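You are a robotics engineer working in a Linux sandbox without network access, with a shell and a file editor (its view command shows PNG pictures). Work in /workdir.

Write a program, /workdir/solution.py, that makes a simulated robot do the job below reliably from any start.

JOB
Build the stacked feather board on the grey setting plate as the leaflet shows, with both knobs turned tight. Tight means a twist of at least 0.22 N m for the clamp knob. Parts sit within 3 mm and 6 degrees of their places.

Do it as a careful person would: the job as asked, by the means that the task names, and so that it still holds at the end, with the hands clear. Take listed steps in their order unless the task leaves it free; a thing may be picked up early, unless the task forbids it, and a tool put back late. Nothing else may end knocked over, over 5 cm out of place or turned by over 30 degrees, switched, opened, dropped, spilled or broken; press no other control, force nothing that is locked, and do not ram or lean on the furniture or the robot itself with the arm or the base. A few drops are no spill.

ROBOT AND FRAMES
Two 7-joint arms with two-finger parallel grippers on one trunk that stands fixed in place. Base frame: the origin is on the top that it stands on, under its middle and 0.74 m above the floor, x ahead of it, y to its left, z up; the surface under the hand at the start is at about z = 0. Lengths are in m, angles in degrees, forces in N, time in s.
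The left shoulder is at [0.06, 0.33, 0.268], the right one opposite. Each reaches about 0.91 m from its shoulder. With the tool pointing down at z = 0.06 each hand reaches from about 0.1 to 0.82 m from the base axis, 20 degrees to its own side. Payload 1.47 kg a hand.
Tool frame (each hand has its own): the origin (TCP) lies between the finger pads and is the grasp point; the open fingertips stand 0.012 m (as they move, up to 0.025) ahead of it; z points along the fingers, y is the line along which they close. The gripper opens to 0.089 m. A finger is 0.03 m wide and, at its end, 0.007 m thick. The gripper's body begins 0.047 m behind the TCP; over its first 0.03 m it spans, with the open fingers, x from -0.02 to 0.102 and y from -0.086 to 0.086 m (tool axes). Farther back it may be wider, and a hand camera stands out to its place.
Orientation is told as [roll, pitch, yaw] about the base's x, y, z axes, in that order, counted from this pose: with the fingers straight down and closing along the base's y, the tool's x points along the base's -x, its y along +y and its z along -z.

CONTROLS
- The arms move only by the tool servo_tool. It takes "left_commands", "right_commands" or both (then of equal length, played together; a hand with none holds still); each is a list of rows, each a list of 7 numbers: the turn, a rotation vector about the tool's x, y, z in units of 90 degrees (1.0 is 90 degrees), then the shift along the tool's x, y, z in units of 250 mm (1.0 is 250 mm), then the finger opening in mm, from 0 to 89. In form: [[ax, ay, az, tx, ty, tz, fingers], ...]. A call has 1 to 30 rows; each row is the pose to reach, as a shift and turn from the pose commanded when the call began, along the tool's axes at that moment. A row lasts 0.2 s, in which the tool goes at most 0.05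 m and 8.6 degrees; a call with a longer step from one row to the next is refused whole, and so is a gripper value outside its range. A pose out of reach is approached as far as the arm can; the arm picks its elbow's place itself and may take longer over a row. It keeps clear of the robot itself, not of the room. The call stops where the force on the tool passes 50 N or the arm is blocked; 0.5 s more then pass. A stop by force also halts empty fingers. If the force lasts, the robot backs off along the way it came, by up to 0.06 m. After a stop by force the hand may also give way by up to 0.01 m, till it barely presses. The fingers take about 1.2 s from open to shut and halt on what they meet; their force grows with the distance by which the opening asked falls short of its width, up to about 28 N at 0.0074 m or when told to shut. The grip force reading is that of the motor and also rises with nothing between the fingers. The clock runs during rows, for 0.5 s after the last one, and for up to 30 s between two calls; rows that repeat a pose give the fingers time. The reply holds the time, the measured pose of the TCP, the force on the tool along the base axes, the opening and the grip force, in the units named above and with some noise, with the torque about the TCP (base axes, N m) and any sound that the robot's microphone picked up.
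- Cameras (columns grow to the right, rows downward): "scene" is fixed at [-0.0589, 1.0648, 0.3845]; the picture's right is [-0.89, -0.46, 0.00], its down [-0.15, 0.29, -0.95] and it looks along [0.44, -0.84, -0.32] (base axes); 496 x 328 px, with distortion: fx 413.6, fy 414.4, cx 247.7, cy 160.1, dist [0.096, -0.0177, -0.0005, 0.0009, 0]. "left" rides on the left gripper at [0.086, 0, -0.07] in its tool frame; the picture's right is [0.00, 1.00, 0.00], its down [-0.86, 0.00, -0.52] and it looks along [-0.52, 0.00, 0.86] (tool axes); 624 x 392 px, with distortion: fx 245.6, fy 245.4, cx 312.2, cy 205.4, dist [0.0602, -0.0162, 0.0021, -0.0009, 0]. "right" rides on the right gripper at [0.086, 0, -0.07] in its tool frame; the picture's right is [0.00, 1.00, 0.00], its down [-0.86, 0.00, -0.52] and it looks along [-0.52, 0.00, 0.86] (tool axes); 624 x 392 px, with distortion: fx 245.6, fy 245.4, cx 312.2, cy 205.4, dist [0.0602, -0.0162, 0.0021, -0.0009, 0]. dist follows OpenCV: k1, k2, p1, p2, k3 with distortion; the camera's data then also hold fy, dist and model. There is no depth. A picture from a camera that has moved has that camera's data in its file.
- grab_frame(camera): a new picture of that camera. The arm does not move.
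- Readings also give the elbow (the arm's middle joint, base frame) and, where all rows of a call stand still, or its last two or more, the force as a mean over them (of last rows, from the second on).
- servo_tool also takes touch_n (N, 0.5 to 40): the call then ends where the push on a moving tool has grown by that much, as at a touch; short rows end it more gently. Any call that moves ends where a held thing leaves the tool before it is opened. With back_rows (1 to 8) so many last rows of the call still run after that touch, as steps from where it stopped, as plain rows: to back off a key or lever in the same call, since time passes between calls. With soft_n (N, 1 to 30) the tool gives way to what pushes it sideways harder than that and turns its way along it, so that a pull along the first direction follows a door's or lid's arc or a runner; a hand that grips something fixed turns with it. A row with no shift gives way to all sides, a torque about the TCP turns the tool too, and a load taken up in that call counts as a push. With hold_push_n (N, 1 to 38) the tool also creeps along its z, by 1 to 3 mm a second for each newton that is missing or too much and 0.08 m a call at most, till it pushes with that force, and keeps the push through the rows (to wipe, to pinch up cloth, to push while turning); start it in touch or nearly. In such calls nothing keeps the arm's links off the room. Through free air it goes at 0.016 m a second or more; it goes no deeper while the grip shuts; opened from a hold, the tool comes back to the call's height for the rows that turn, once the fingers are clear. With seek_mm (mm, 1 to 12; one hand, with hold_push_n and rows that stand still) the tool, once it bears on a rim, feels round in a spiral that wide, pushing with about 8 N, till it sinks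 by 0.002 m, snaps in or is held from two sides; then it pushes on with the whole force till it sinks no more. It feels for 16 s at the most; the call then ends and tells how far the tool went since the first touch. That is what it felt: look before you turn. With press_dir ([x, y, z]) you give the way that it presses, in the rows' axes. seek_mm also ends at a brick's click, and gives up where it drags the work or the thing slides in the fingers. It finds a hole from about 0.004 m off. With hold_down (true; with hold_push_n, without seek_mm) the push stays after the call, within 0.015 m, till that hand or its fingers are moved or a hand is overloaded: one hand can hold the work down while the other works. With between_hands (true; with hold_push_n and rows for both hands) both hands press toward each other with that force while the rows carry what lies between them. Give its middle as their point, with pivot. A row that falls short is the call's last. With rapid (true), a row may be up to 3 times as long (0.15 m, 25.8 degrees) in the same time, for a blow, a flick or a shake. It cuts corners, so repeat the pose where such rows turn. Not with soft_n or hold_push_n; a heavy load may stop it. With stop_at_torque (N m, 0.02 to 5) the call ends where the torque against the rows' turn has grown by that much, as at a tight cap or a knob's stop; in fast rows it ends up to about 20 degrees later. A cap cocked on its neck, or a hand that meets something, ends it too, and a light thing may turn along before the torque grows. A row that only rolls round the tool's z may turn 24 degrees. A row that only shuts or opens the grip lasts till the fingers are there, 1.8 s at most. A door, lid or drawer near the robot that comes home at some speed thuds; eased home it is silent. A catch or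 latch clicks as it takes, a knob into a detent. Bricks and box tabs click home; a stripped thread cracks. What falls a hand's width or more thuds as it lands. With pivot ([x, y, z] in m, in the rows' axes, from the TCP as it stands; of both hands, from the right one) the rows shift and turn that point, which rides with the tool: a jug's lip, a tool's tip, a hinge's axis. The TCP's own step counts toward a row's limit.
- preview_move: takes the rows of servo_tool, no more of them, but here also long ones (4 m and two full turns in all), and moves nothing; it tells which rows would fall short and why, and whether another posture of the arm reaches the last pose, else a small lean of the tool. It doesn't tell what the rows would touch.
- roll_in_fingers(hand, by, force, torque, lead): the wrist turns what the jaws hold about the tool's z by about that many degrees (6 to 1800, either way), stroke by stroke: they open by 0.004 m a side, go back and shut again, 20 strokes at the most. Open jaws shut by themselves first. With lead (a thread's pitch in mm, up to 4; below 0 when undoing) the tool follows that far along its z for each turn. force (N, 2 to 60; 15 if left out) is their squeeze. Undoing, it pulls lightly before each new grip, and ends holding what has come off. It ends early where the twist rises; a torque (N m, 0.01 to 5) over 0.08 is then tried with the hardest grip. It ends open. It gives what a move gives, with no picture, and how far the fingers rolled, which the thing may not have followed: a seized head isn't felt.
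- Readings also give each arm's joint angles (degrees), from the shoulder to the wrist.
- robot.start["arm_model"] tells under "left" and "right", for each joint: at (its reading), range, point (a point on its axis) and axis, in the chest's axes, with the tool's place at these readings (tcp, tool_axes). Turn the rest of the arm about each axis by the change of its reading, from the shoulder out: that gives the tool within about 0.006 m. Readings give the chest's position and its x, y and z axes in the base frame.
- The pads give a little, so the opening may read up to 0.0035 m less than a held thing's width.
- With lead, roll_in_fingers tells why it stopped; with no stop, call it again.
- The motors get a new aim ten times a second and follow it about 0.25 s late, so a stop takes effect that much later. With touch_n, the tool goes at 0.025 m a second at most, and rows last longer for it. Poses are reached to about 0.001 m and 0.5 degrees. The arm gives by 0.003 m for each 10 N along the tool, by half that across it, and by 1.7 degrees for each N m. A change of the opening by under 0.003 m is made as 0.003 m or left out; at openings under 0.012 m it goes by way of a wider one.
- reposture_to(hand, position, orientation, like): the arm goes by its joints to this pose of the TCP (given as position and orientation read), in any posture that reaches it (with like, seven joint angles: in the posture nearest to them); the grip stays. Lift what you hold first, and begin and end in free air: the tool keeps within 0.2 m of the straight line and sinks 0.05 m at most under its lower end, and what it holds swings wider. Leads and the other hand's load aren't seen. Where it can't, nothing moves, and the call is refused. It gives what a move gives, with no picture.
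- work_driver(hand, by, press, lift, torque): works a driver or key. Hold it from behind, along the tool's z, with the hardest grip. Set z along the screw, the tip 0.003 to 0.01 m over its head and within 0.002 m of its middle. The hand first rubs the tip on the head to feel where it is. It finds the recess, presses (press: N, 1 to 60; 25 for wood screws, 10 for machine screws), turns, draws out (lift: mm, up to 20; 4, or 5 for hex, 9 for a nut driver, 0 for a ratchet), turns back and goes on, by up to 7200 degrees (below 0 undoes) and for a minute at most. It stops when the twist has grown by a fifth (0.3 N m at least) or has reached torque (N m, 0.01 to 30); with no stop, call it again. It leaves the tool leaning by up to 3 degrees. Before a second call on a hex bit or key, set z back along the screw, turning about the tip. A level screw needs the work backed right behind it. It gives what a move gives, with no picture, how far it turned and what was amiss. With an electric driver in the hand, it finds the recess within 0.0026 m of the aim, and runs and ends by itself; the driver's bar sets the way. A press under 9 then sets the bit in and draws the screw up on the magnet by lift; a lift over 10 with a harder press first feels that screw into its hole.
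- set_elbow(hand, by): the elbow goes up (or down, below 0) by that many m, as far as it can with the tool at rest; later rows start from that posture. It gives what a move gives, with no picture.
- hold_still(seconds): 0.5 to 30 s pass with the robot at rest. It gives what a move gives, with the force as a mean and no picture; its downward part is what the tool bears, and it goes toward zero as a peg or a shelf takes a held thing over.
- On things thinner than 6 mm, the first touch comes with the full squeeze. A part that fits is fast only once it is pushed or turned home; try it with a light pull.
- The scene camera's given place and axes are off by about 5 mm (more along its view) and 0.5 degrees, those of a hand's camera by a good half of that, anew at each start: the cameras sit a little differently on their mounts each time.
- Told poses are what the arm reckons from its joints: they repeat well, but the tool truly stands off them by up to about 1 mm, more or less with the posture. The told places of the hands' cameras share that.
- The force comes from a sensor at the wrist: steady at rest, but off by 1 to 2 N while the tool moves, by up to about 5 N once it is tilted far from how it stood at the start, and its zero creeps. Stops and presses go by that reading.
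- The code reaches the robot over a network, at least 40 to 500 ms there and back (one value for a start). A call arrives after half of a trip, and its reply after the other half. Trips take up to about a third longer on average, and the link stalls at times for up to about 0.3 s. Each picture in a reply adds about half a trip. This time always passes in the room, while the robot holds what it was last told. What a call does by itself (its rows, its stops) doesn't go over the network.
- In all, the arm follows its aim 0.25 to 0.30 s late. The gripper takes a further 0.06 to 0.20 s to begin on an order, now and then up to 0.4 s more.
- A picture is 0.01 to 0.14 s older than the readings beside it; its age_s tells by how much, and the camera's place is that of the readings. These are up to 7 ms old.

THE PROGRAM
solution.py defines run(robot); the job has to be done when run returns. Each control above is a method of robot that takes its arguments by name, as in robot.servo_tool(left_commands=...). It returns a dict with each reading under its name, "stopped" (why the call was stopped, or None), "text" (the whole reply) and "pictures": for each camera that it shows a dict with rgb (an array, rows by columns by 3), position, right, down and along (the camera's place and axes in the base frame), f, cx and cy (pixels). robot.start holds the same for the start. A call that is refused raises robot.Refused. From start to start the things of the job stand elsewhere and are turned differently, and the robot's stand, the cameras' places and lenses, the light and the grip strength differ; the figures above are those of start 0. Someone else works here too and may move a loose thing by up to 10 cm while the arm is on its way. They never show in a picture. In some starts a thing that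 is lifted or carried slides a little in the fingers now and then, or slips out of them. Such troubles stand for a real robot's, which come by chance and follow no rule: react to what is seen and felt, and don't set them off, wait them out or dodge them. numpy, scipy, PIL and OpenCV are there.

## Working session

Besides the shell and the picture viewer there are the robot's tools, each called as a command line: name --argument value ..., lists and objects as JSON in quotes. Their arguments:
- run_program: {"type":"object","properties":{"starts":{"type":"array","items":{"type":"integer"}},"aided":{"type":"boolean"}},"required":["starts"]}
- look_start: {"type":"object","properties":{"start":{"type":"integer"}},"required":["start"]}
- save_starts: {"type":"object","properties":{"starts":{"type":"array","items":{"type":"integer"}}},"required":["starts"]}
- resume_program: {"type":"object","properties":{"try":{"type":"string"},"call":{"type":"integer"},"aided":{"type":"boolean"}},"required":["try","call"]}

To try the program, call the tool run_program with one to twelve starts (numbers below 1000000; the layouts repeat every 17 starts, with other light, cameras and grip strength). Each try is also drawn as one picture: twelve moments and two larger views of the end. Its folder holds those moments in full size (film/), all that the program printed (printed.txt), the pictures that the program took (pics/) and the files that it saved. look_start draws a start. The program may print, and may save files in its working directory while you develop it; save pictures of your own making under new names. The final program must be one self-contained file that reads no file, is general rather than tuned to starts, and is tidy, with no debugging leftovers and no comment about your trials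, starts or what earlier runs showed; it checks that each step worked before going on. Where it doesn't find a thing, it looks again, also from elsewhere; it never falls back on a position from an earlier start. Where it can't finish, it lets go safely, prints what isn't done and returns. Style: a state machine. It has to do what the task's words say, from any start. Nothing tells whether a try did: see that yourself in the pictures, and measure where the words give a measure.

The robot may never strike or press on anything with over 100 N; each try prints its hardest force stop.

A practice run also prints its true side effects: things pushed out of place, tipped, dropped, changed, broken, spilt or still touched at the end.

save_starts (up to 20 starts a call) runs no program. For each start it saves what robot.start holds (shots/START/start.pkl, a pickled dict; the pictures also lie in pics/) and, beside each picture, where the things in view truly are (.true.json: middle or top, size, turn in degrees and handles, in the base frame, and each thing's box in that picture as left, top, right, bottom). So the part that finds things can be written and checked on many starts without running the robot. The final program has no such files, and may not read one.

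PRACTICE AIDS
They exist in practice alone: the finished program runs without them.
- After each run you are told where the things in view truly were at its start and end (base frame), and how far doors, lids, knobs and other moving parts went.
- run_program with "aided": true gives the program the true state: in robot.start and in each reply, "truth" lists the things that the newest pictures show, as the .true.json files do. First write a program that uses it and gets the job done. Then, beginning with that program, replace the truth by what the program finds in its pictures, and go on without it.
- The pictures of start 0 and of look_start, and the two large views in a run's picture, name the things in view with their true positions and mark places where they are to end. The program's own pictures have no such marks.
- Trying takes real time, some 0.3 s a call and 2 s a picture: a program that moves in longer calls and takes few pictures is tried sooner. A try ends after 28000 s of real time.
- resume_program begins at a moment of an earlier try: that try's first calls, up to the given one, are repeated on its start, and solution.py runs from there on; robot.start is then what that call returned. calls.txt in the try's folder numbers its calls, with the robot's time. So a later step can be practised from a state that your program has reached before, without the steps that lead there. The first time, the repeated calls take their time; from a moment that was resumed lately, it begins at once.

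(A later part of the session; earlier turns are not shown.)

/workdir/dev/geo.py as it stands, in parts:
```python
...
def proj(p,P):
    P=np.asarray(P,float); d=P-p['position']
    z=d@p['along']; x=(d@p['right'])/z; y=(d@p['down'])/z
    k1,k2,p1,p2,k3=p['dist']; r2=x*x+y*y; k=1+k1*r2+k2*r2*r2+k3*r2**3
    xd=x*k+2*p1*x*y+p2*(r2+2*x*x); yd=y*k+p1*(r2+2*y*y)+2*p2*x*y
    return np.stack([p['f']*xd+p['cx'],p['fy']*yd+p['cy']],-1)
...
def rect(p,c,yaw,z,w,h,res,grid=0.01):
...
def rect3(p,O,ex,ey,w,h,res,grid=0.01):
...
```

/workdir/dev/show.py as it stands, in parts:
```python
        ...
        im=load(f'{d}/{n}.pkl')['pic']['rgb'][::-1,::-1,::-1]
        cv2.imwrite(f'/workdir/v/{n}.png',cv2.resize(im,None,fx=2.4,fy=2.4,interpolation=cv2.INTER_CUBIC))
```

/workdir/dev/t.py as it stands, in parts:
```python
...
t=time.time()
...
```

```bash
mkdir -p /workdir/src; cd /workdir/src; cat > a_geometry.py <<'EOF'
import itertools

import cv2
import numpy as np
from scipy import ndimage
from scipy.spatial.transform import Rotation

MM = 0.001
UP = np.array([0.0, 0.0, 1.0])
DOWN = np.diag([-1.0, 1.0, -1.0, 1.0])


# ------------------------------------------------------------------ frames (4 x 4 matrices)

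def pose(position=(0, 0, 0), turn=(0, 0, 0)):
    """The frame at a position, turned by a rotation vector in degrees."""
    T = np.eye(4)
    T[:3, :3] = cv2.Rodrigues(np.radians(np.array(turn, float)))[0]
    T[:3, 3] = position
    return T


def flat(x, y, z=0.0, yaw=0.0):
    return pose((x, y, z), (0, 0, yaw))


def raised(T, height):
    return flat(0, 0, height) @ T


def inv(T):
    return np.linalg.inv(T)


def apply(T, points):
    return np.asarray(points, float) @ T[:3, :3].T + T[:3, 3]


def turn_of(T):
    return Rotation.from_matrix(T[:3, :3]).as_rotvec(degrees=True)


def yaw_of(T):
    return np.degrees(np.arctan2(T[1, 0], T[0, 0]))


def tilt_of(T):
    return np.degrees(np.arccos(min(1.0, abs(T[2, 2]))))


def wrap(angle, period=360.0):
    return (angle + period / 2) % period - period / 2


def norm(v):
    return np.linalg.norm(v, axis=-1)


def apart(A, B):
    """The level distance between two frames."""
    return norm(A[:2, 3] - B[:2, 3])


# ------------------------------------------------------------------ outlines (in mm)

def oblong(width, depth, radius=0.0, x=0.0, y=0.0):
    """The corners of a rectangle with rounded corners, counterclockwise."""
    points = []
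    for k, (sx, sy) in enumerate(((1, 1), (-1, 1), (-1, -1), (1, -1))):
        for a in np.radians(90 * k + np.linspace(0, 90, 6 if radius else 1)):
            points.append((x + sx * (width / 2 - radius) + radius * np.cos(a),
                           y + sy * (depth / 2 - radius) + radius * np.sin(a)))
    return np.array(points)


def circle(radius, x=0.0, y=0.0):
    a = np.radians(np.arange(0, 360, 7.5))
    return np.column_stack([x + radius * np.cos(a), y + radius * np.sin(a)])


def lift(outline, z):
    """An outline in mm as points in m at the height z (mm)."""
    return np.column_stack([outline, np.full(len(outline), z)]) * MM


def rim(outline, z, step, hole=False):
    """Samples along the edge of a level face: rows of position and direction out of the face."""
    a, b = outline, np.roll(outline, -1, axis=0)
    length = norm(b - a)
    end = np.cumsum(length)
    at = np.arange(step / 2, end[-1], step)
    i = np.searchsorted(end, at)
    along = (b - a)[i] / length[i, None]
    points = b[i] - along * (end[i] - at)[:, None]
    outward = np.column_stack([along[:, 1], -along[:, 0], np.zeros(len(i))]) * (-1 if hole else 1)
    directions = (b - a) / np.maximum(length, 1e-9)[:, None]
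    corners = a[(directions * np.roll(directions, 1, axis=0)).sum(1) < 0.7]
    clear = np.all(norm(points[:, None] - corners[None]) > 1.2, axis=1)
    return np.hstack([lift(points, z), outward])[clear]
EOF
cat > /workdir/dev/fitdev.py <<'EOF'
import sys,pickle,glob
exec(open('/workdir/src/a_geometry.py').read())
from scipy.optimize import least_squares
np.set_printoptions(precision=3,suppress=True,linewidth=170)
def load(f): return pickle.load(open(f,'rb'))
class V:
    def __init__(s,p):
        s.p=p; s.rgb=p['rgb'].astype(np.float32); T=np.eye(4); T[:3,0]=p['right'];T[:3,1]=p['down'];T[:3,2]=p['along'];T[:3,3]=p['position']
        T[:3,:3]=Rotation.from_matrix(T[:3,:3]).as_matrix(); s.told=T; s.T=T
    def project(s,P,T=None):
        p=s.p; d=apply(inv(s.T if T is None else T),P); x=d[...,0]/d[...,2]; y=d[...,1]/d[...,2]
        k1,k2,p1,p2,k3=p['dist']; r2=x*x+y*y; k=1+r2*(k1+r2*(k2+r2*k3))
        return np.stack([p['f']*(x*k+2*p1*x*y+p2*(r2+2*x*x))+p['cx'],p['fy']*(y*k+p1*(r2+2*y*y)+2*p2*x*y)+p['cy']],-1)
    def sample(s,uv):
        sh=uv.shape[:-1]; uv=uv.reshape(sh[0],-1,2).astype(np.float32)
        return cv2.remap(s.rgb,uv[...,0],uv[...,1],cv2.INTER_CUBIC).reshape(sh+(3,))
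def finger_mask(v,g,cam):
    m=np.zeros(v.rgb.shape[:2],np.uint8); tip=0.012+np.sqrt(0.055**2-(g/2-0.009)**2)-0.042
    for sg in (1,-1):
        for (x,y0,y1,z0,z1) in ((0.019,g/2-0.003,g/2+0.011,tip+0.004,tip-0.04),(0.02,g/2-0.003,g/2+0.02,tip-0.015,tip-0.04),(0.02,g/2-0.006,g/2+0.03,tip-0.035,tip-0.07)):
            P=np.array([(a,sg*b,c) for a in(x,-x) for b in (y0,y1) for c in (z0,z1)])
            cv2.fillConvexPoly(m,cv2.convexHull(v.project(P,cam).astype(np.int32)),1)
    return m
a=np.radians(31.1); CAM=np.eye(4); CAM[:3,:3]=np.array([[0,1,0],[-np.cos(a),0,-np.sin(a)],[-np.sin(a),0,np.cos(a)]]).T; CAM[:3,3]=[0.086,0,-0.07]
def edges(v,T,E,L,mask=None,Tc=None):
    P=apply(T,E[:,:3]); N=E[:,3:]@T[:3,:3].T; tan=np.cross(T[:3,2],N)
    u=v.project(P,Tc); t=v.project(P+tan*1e-4,Tc)-u; t/=norm(t)[:,None]; n=np.column_stack([t[:,1],-t[:,0]])
    n*=np.sign(((v.project(P+N*1e-4,Tc)-u)*n).sum(1))[:,None]
    s=np.arange(-L-3,L+3.01,0.5)
    C=sum(v.sample(u[:,None]+n[:,None]*s[None,:,None]+k*t[:,None]) for k in (-1,0,1))/3
    H,W=v.rgb.shape[:2]; ok=(u[:,0]>L+4)&(u[:,0]<W-L-5)&(u[:,1]>L+4)&(u[:,1]<H-L-5)&(apply(inv(v.T),P)[:,2]>0.02)
    if mask is not None: ok&=mask[np.clip(u[:,1],0,H-1).astype(int),np.clip(u[:,0],0,W-1).astype(int)]==0
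    D=norm(C[:,7:-3]-C[:,3:-7]); ss=s[5:-5]
    inside=C[:,:-10]; face=np.median(C[ok,0],axis=0) if ok.any() else np.ones(3)
    w=np.exp(-0.5*(norm(np.log(inside+8)-np.log(face+8))/0.6)**2)
    i=np.argmax((D*w*np.exp(-0.5*(ss/L/1.2)**2))[:,1:-1],axis=1)+1; r=np.arange(len(i))
    for _ in range(2): i=np.clip(i+(D[r,i+1]>D[r,i])-1*(D[r,i-1]>D[r,i]),1,len(ss)-2)
    a,b,c=D[r,i-1],D[r,i],D[r,i+1]; off=ss[i]+0.25*np.clip((a-c)/np.minimum(a-2*b+c,-1e-6),-2,2)
    ok&=(b>10)&(np.abs(off)<L)
    return u+n*off[:,None],n,ok
def draw(v,pts,oks,name,k=2.4,crop=None):
    im=cv2.resize(v.p['rgb'][...,::-1],None,fx=k,fy=k,interpolation=cv2.INTER_CUBIC)
    for P,col in zip(pts,oks):
        for u in P: cv2.circle(im,tuple(int(x) for x in ((u+0.5)*k-0.5)*16),16,col,-1,cv2.LINE_AA,4)
    if crop: im=im[int(crop[1]*k):int(crop[3]*k),int(crop[0]*k):int(crop[2]*k)]
    if name: cv2.imwrite('/workdir/v/'+name+'.png',im[::-1,::-1])
    return im[::-1,::-1]
EOF
cd ../dev; python3 -c "
from geo import *
D='../runs/005_start9/'
a=rect(load(D+'cal_0.2_150.pkl')['pic'],(0.34,0.62),-90,0.018,0.28,0.18,0.0003)
b=rect(load(D+'cal_0.2_330.pkl')['pic'],(0.34,0.62),-90,0.018,0.28,0.18,0.0003)
cv2.imwrite('../v/a.png',np.vstack([a,b]))
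"
```

```text
(no output)
```

View /workdir/v/a.png

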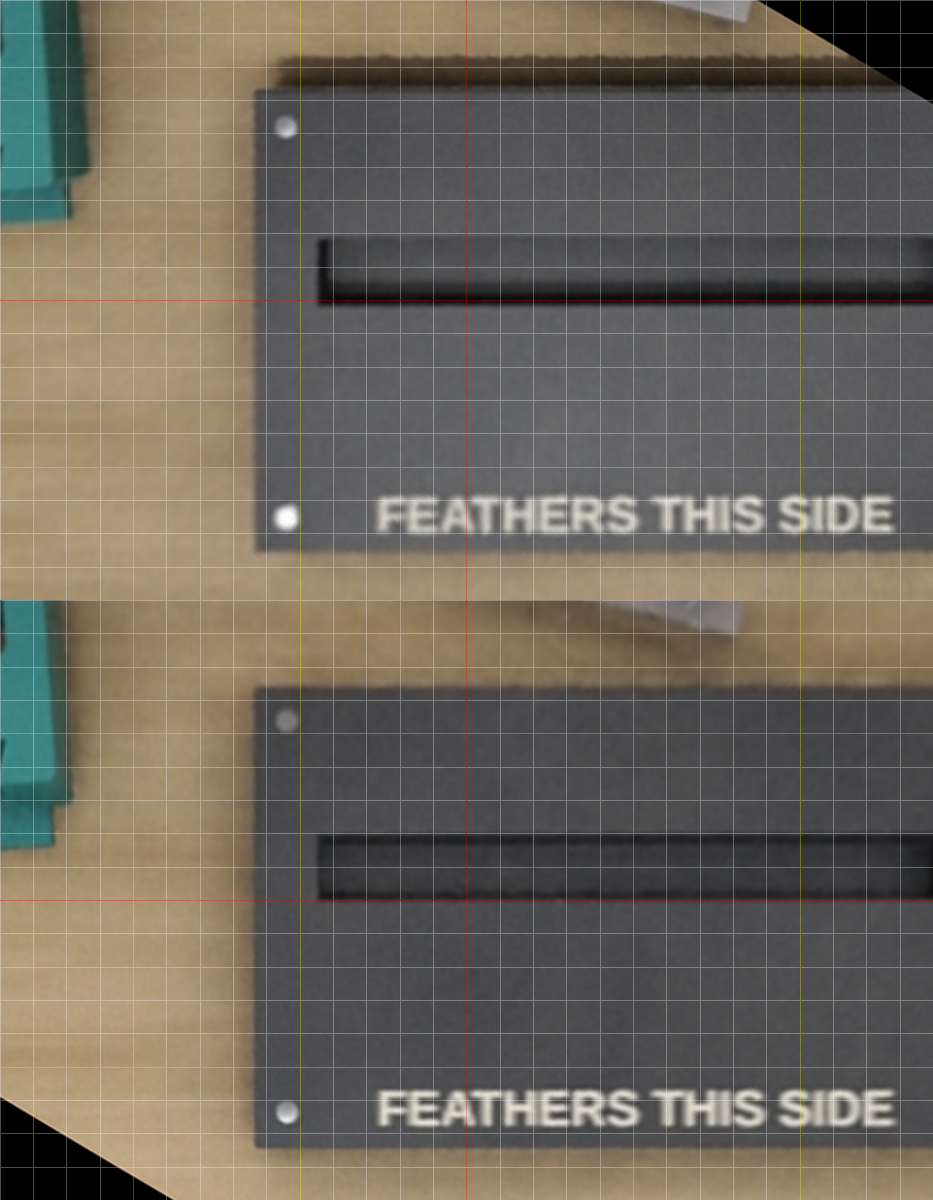

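```bash
cd /workdir/dev; cat > fitplate.py <<'EOF'
from fitdev import *
def model(sh,step=4):
    W,D,gw,gd,gy,z=sh
    return np.vstack([rim(oblong(W,D),z,step),rim(oblong(gw,gd,0,0,gy),z,step,True)])
def run(files,c):
    vs=[V(load(f)['pic']) for f in files]; ms=[finger_mask(v,0.0888,CAM) for v in vs]
    sh0=np.array([230,138,191,19.6,15,18.])
    x=np.zeros(6+3+5)
    def un(x): return pose(x[:3]*MM,x[3:6]), flat(c[0]+x[6]*MM,c[1]+x[7]*MM,0,-90+x[8]), np.r_[sh0[:5]+x[9:],18]
    E0=model(sh0); 
    def pts(sh):
        E=E0.copy(); n=len(rim(oblong(*sh0[:2]),18,4))
        E[:n,0]*=sh[0]/sh0[0]; E[:n,1]*=sh[1]/sh0[1]; E[n:,0]*=sh[2]/sh0[2]; E[n:,1]=(E[n:,1]-sh0[4]*MM)*sh[3]/sh0[3]+sh[4]*MM; return E
    for L in (7,4,3,2,2):
        M,T,sh=un(x); ob=[]
        for v,m in zip(vs,ms): v.T=v.told@M; ob.append(edges(v,T,pts(sh),L,m))
        def res(x,cat=True):
            M,T,sh=un(x); P=apply(T,pts(sh)[:,:3])
            r=[((v.project(P,v.told@M)-u)*n).sum(1)[ok] for v,(u,n,ok) in zip(vs,ob)]
            return np.concatenate(r) if cat else r
        x=least_squares(res,x,loss='cauchy',f_scale=0.15*L).x
    print(x[:6],'plate',un(x)[1][:2,3],x[8],'shape',un(x)[2])
    print([ (len(r),round(np.median(np.abs(r)),2)) for r in res(x,False)])
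    # per-view offsets
    M,T,sh=un(x)
    for f,v,(u,n,ok) in zip(files,vs,ob):
        P=pts(sh)[:,:3]
        rr=lambda y:((v.project(apply(flat(*y[:3]*MM)@T@flat(0,0,0,y[3]),P))-u)*n).sum(1)[ok]
        y=least_squares(rr,np.zeros(4),loss='cauchy',f_scale=0.2); print(f[-16:],y.x,np.median(np.abs(rr(y.x))))
    o=[draw(v,[u[ok]],[(0,0,255)],None,1.2) for v,(u,n,ok) in zip(vs,ob)]
    cv2.imwrite('../v/a.png',np.vstack([np.hstack(o[i:i+2]) for i in (0,2,4)]))
run(['../runs/003_start0/%s.pkl'%n for n in ('plate0','plate1','plate2','f0','f1')]+['../runs/004_start0/%s.pkl'%n for n in ('pl0','pl1','pl2','bar1')],(0.343,0.22))
run(sorted(glob.glob('../runs/005_start9/cal*.pkl')),(0.335,0.569))
EOF
python3 fitplate.py
```

```text
[-2.223  2.402  2.911  0.081 -0.249 -0.03 ] plate [0.344 0.22 ] 0.016688925757189745 shape [230.351 133.369 192.401  20.182   8.982  18.   ]
[(198, np.float64(0.21)), (101, np.float64(0.22)), (156, np.float64(0.43)), (99, np.float64(0.15)), (72, np.float64(0.2)), (77, np.float64(0.54)), (201, np.float64(0.3)), (87, np.float64(0.94)), (162, np.float64(0.27))]
tart0/plate0.pkl [-0.498  1.841  4.056  0.064] 0.10721832978904139
tart0/plate1.pkl [ 0.017  1.037 -0.503  0.073] 0.07683929118254366
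tart0/plate2.pkl [ 0.374 -0.103  0.068 -0.186] 0.25762419596237407
03_start0/f0.pkl [ 0.017  0.173 -0.434  0.02 ] 0.08353823983609851
03_start0/f1.pkl [ 0.236  0.273 -0.868  0.004] 0.07883196303339025
4_start0/pl0.pkl [ 0.002 -1.674 -0.412 -0.012] 0.5628638582737338
4_start0/pl1.pkl [-0.066 -0.043 -0.294  0.005] 0.26100595909365837
4_start0/pl2.pkl [-0.701  0.17  -2.591 -0.038] 0.14988491718640545
_start0/bar1.pkl [-0.304  0.066  0.487 -0.136] 0.10251211991191855
[-6.267  0.164 -2.264 -0.021  1.912 -2.921] plate [0.337 0.569] 3.5255193481892606 shape [230.218 139.832 191.724  20.427  15.141  18.   ]
[(260, np.float64(0.17)), (246, np.float64(0.18)), (234, np.float64(0.12)), (218, np.float64(0.11)), (268, np.float64(0.16)), (278, np.float64(0.13)), (280, np.float64(0.09)), (195, np.float64(0.12))]
cal_0.12_150.pkl [-0.086  0.083  0.021 -0.083] 0.14013522103059872
cal_0.12_240.pkl [ 0.013 -0.562  0.091 -0.093] 0.11825127587398919
cal_0.12_330.pkl [-0.06  -0.106  0.008 -0.025] 0.09818391307979885
/cal_0.12_60.pkl [-0.122  0.035  0.003 -0.083] 0.0824511350058589
/cal_0.2_150.pkl [-0.087  0.006  0.205 -0.067] 0.11520363401228954
/cal_0.2_240.pkl [ 0.016  0.903  0.242 -0.074] 0.11869902707173531
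/cal_0.2_330.pkl [-0.018 -0.042 -0.061 -0.044] 0.07636414610148776
9/cal_0.2_60.pkl [-0.005 -0.339  0.278 -0.08 ] 0.09173507511526642/workdir/dev/fitdev.py:35: RuntimeWarning: invalid value encountered in log
  w=np.exp(-0.5*(norm(np.log(inside+8)-np.log(face+8))/0.6)**2)
```

View /workdir/v/a.png

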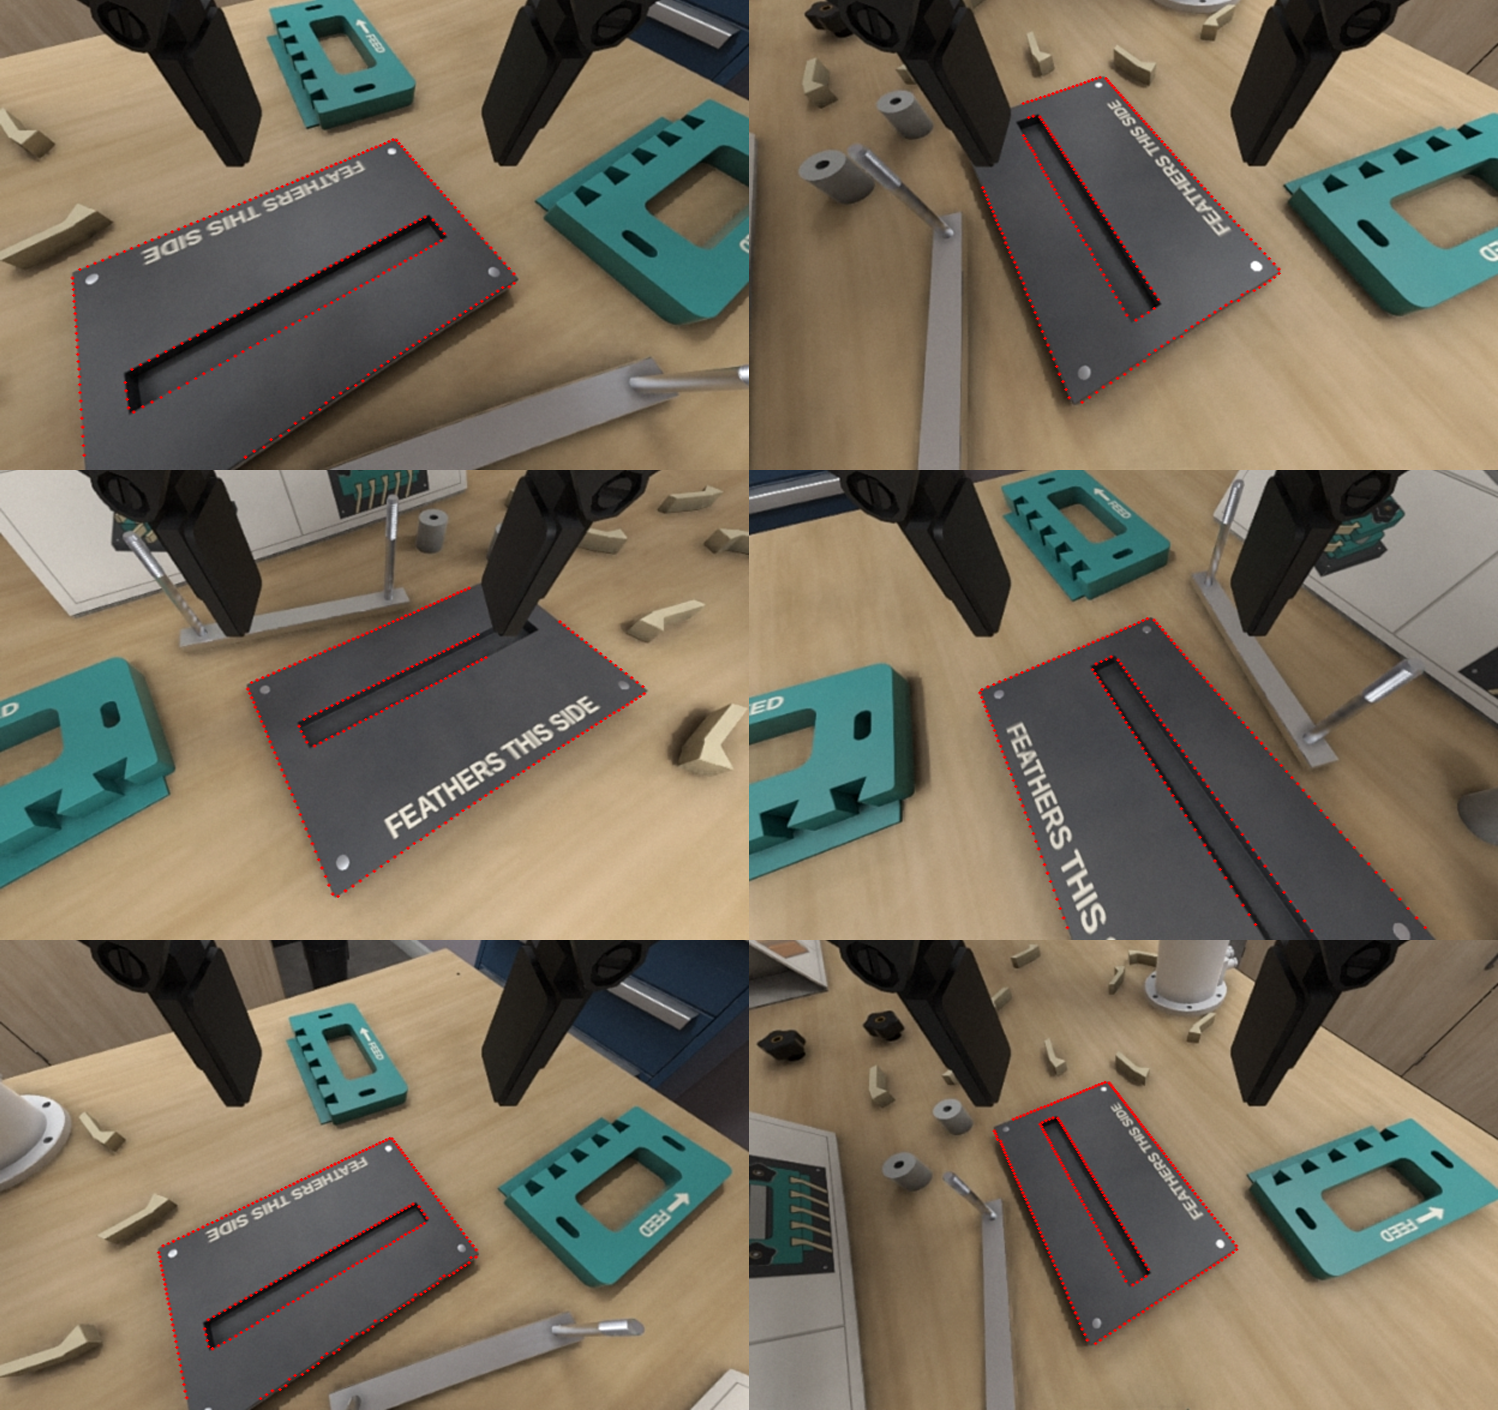

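```bash
cd /workdir/dev; python3 -c "
from geo import *
D='../runs/004_start0/'
a=rect(load(D+'sp0.pkl')['pic'],(0.224,0.242),0,0.028,0.05,0.05,0.0001,0.005)
b=rect(load(D+'k0.pkl')['pic'],(0.324,-0.211),79,0.025,0.05,0.05,0.0001,0.005)
c=rect3(load(D+'k4.pkl')['pic'],(0.614,-0.189,0.012),(0,-1,0),(0,0,1),0.05,0.05,0.0001,0.005)
d=rect3(load(D+'bar1.pkl')['pic'],(0.441,0.225,0.045),(0,-1,0),(0,0,1),0.21,0.11,0.00014,0.01)
cv2.imwrite('../v/a.png',np.vstack([np.hstack([a,b,c]),d[:,:1500]]))
p=load('../runs/003_start0/leaf5.pkl')['pic']
an=np.radians(30)
e=rect3(p,(0.5475+0.05*np.sin(an),0.12,0.05*np.cos(an)),(0,-1,0),(np.sin(an),0,np.cos(an)),0.14,0.08,0.0001,0)
f=rect3(load(D+'bar0.pkl')['pic'],(0.441,0.225,0.009),(0,-1,0),(1,0,0),0.21,0.06,0.00015,0.01)
cv2.imwrite('../v/b.png',np.vstack([e,f[:,:1400]]))
"
```

```text
(no output)
```

View /workdir/v/a.png

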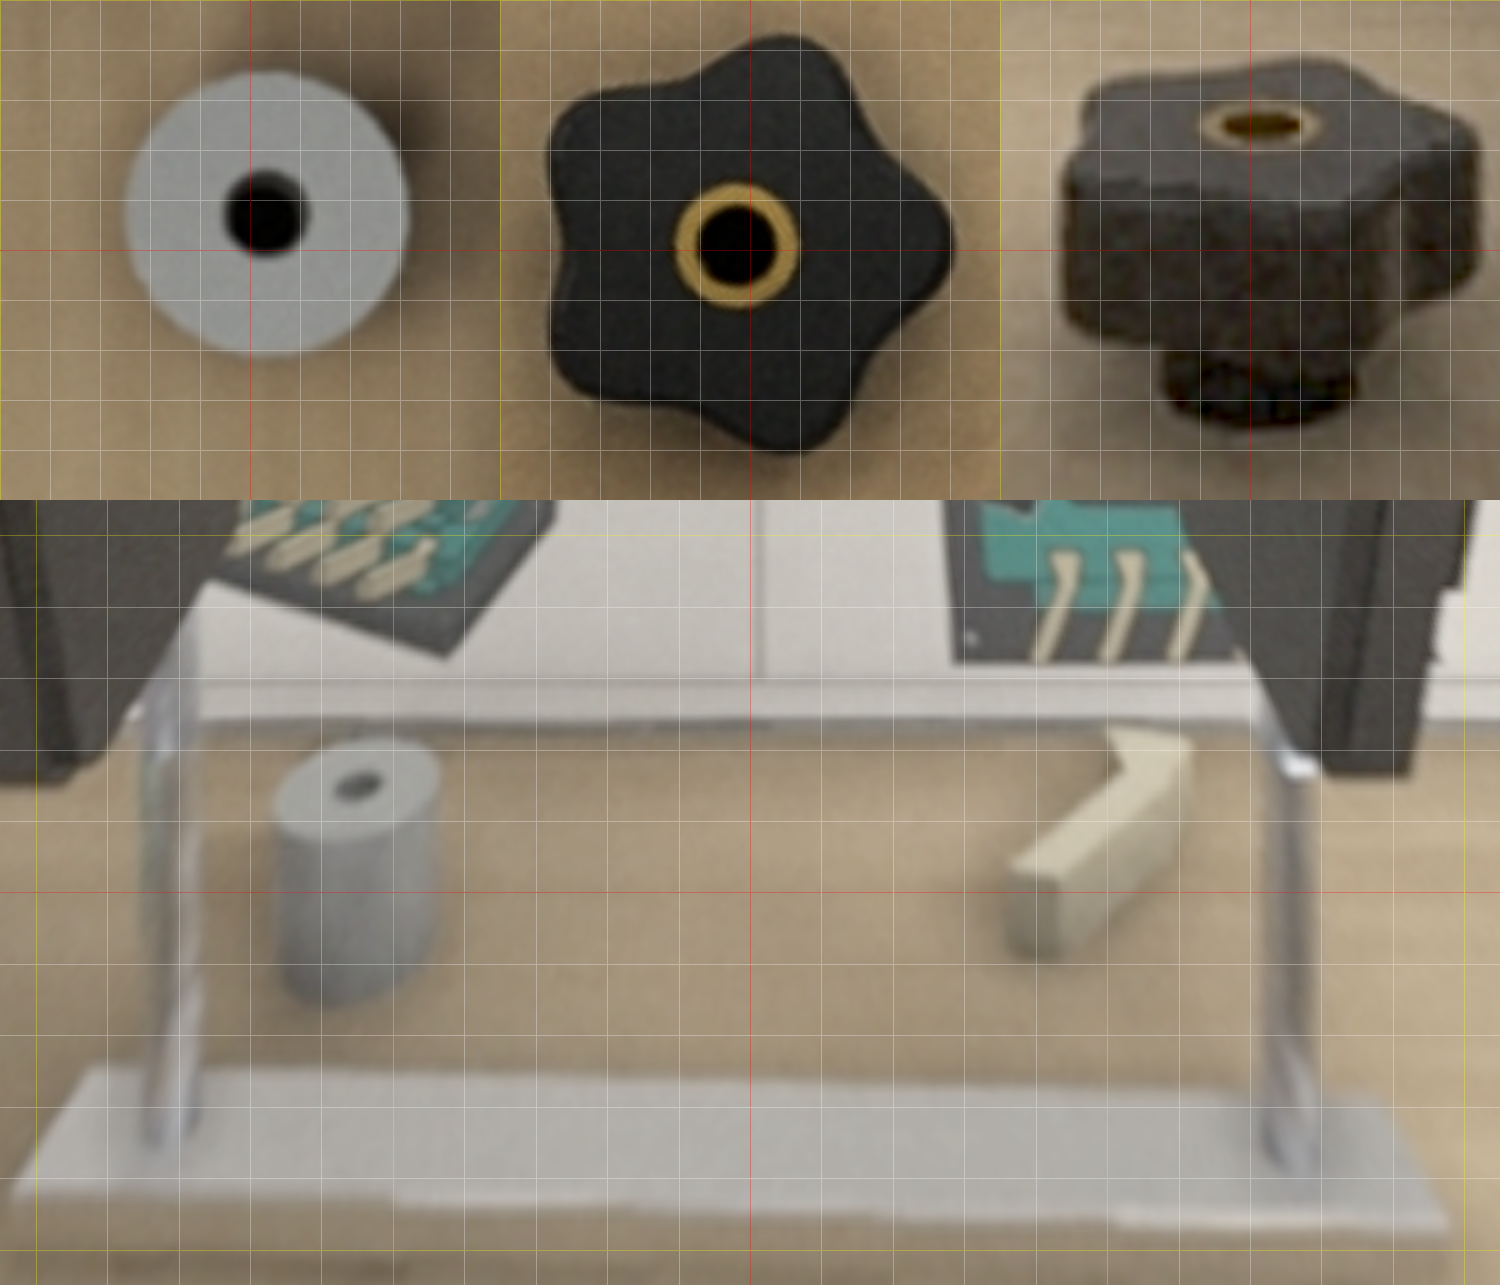

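View /workdir/v/b.png

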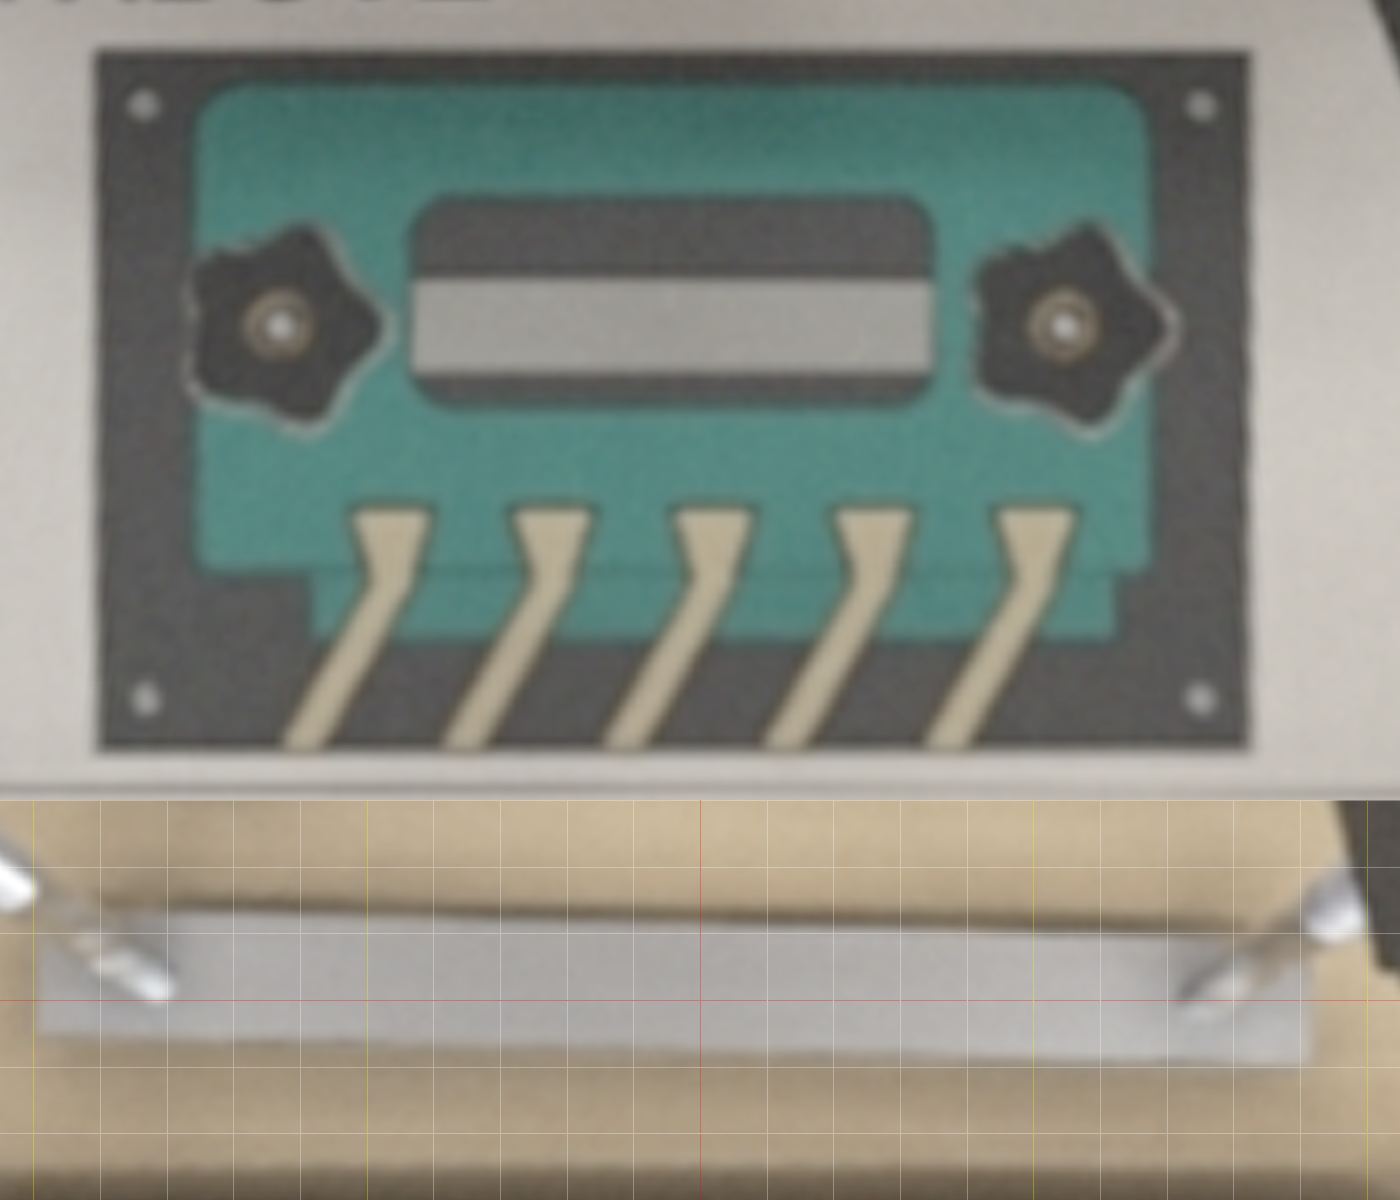

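```bash
cd /workdir/dev; cat > col.py <<'EOF'
from fitdev import *
import json
rows={}
ims=[]
for s in range(17):
    st=load(f'../shots/{s}/start.pkl')
    for h in ('left','right'):
        v=V(st['pictures'][h]); m=finger_mask(v,0.0888,CAM)
        g=np.stack(np.meshgrid(np.arange(0.1,0.53,0.004),v.T[1,3]+np.arange(-0.3,0.3,0.004),[0]),-1).reshape(-1,3)
        u=v.project(g); ok=(u[:,0]>0)&(u[:,0]<623)&(u[:,1]>0)&(u[:,1]<391); c=v.sample(u[ok][None])[0]
        L=np.log(np.maximum(c,0)+4); warm=(L[:,0]-L[:,2])>0.25
        tab=np.median(c[warm],0); rows.setdefault('table',[]).append(tab)
        for t in json.load(open(f'../shots/{s}/pics/000_{h}.true.json'))['things']:
            T=flat(t['centre'][0],t['centre'][1],0,t['yaw']); n=t['name']
            P={'feather':[(8+a,18+b,16) for a in(-2,0,2) for b in (-2,0,2)],'spacer':[(9*np.cos(a),9*np.sin(a),28) for a in range(9)],'clamp knob':[(12*np.cos(a),12*np.sin(a),25) for a in range(9)],'mitre bar':[(a,0,9) for a in range(-50,50,10)],'feather board body':[(a,-20,19) for a in range(-50,50,10)]}.get(n)
            if P is None: continue
            u=v.project(apply(T,np.array(P)*MM))
            if (u<3).any() or (u>[620,388]).any() or m[u[:,1].astype(int),u[:,0].astype(int)].any(): continue
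            c=v.sample(u[None])[0]; c=c[np.argsort(c.sum(1))[-3]] if n=='feather' else np.median(c,0)
            l=np.log(c+4)-np.log(tab+4); rows.setdefault(n,[]).append([l.mean(),l[1]-l[0],l[2]-l[1]])
        if s%3==1:
            l=np.log(cv2.GaussianBlur(v.rgb,(0,0),0.7)+4)-np.log(tab+4)
            ims.append(np.hstack([v.p['rgb'][::-1,::-1,::-1],np.clip(128+np.dstack([(l[...,2]-l[...,1])*400,(l[...,1]-l[...,0])*600,l.mean(2)*150]),0,255).astype(np.uint8)[::-1,::-1]])) if h=='left' else 0
for n,r in rows.items(): print(n,len(r)); print(np.percentile(r,[0,10,50,90,100],axis=0).T)
cv2.imwrite('../v/a.png',np.vstack(ims[:4]))
EOF
python3 col.py
```

```text
table 34
[[118.261 123.358 138.265 159.413 172.97 ]
 [ 91.838 100.26  113.181 129.775 136.813]
 [ 63.574  73.036  82.842  95.717 102.488]]
mitre bar 26
[[-0.174 -0.146  0.035  0.111  0.159]
 [ 0.1    0.105  0.12   0.13   0.134]
 [ 0.207  0.241  0.248  0.263  0.279]]
feather 164
[[-0.601  0.172  0.288  0.394  0.552]
 [ 0.003  0.076  0.098  0.112  0.157]
 [-0.016  0.068  0.093  0.109  0.302]]
feather board body 19
[[-0.354 -0.347 -0.27   0.019  0.041]
 [ 0.011  0.697  0.937  0.959  0.97 ]
 [-0.016  0.182  0.251  0.258  0.259]]
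spacer 35
[[-0.112  0.002  0.174  0.266  0.425]
 [ 0.006  0.136  0.152  0.169  0.175]
 [ 0.037  0.216  0.247  0.258  0.264]]
clamp knob 36
[[-1.746 -1.597 -1.444 -1.294 -0.71 ]
 [-0.043  0.073  0.134  0.153  0.18 ]
 [-0.049  0.165  0.21   0.251  0.312]]
```

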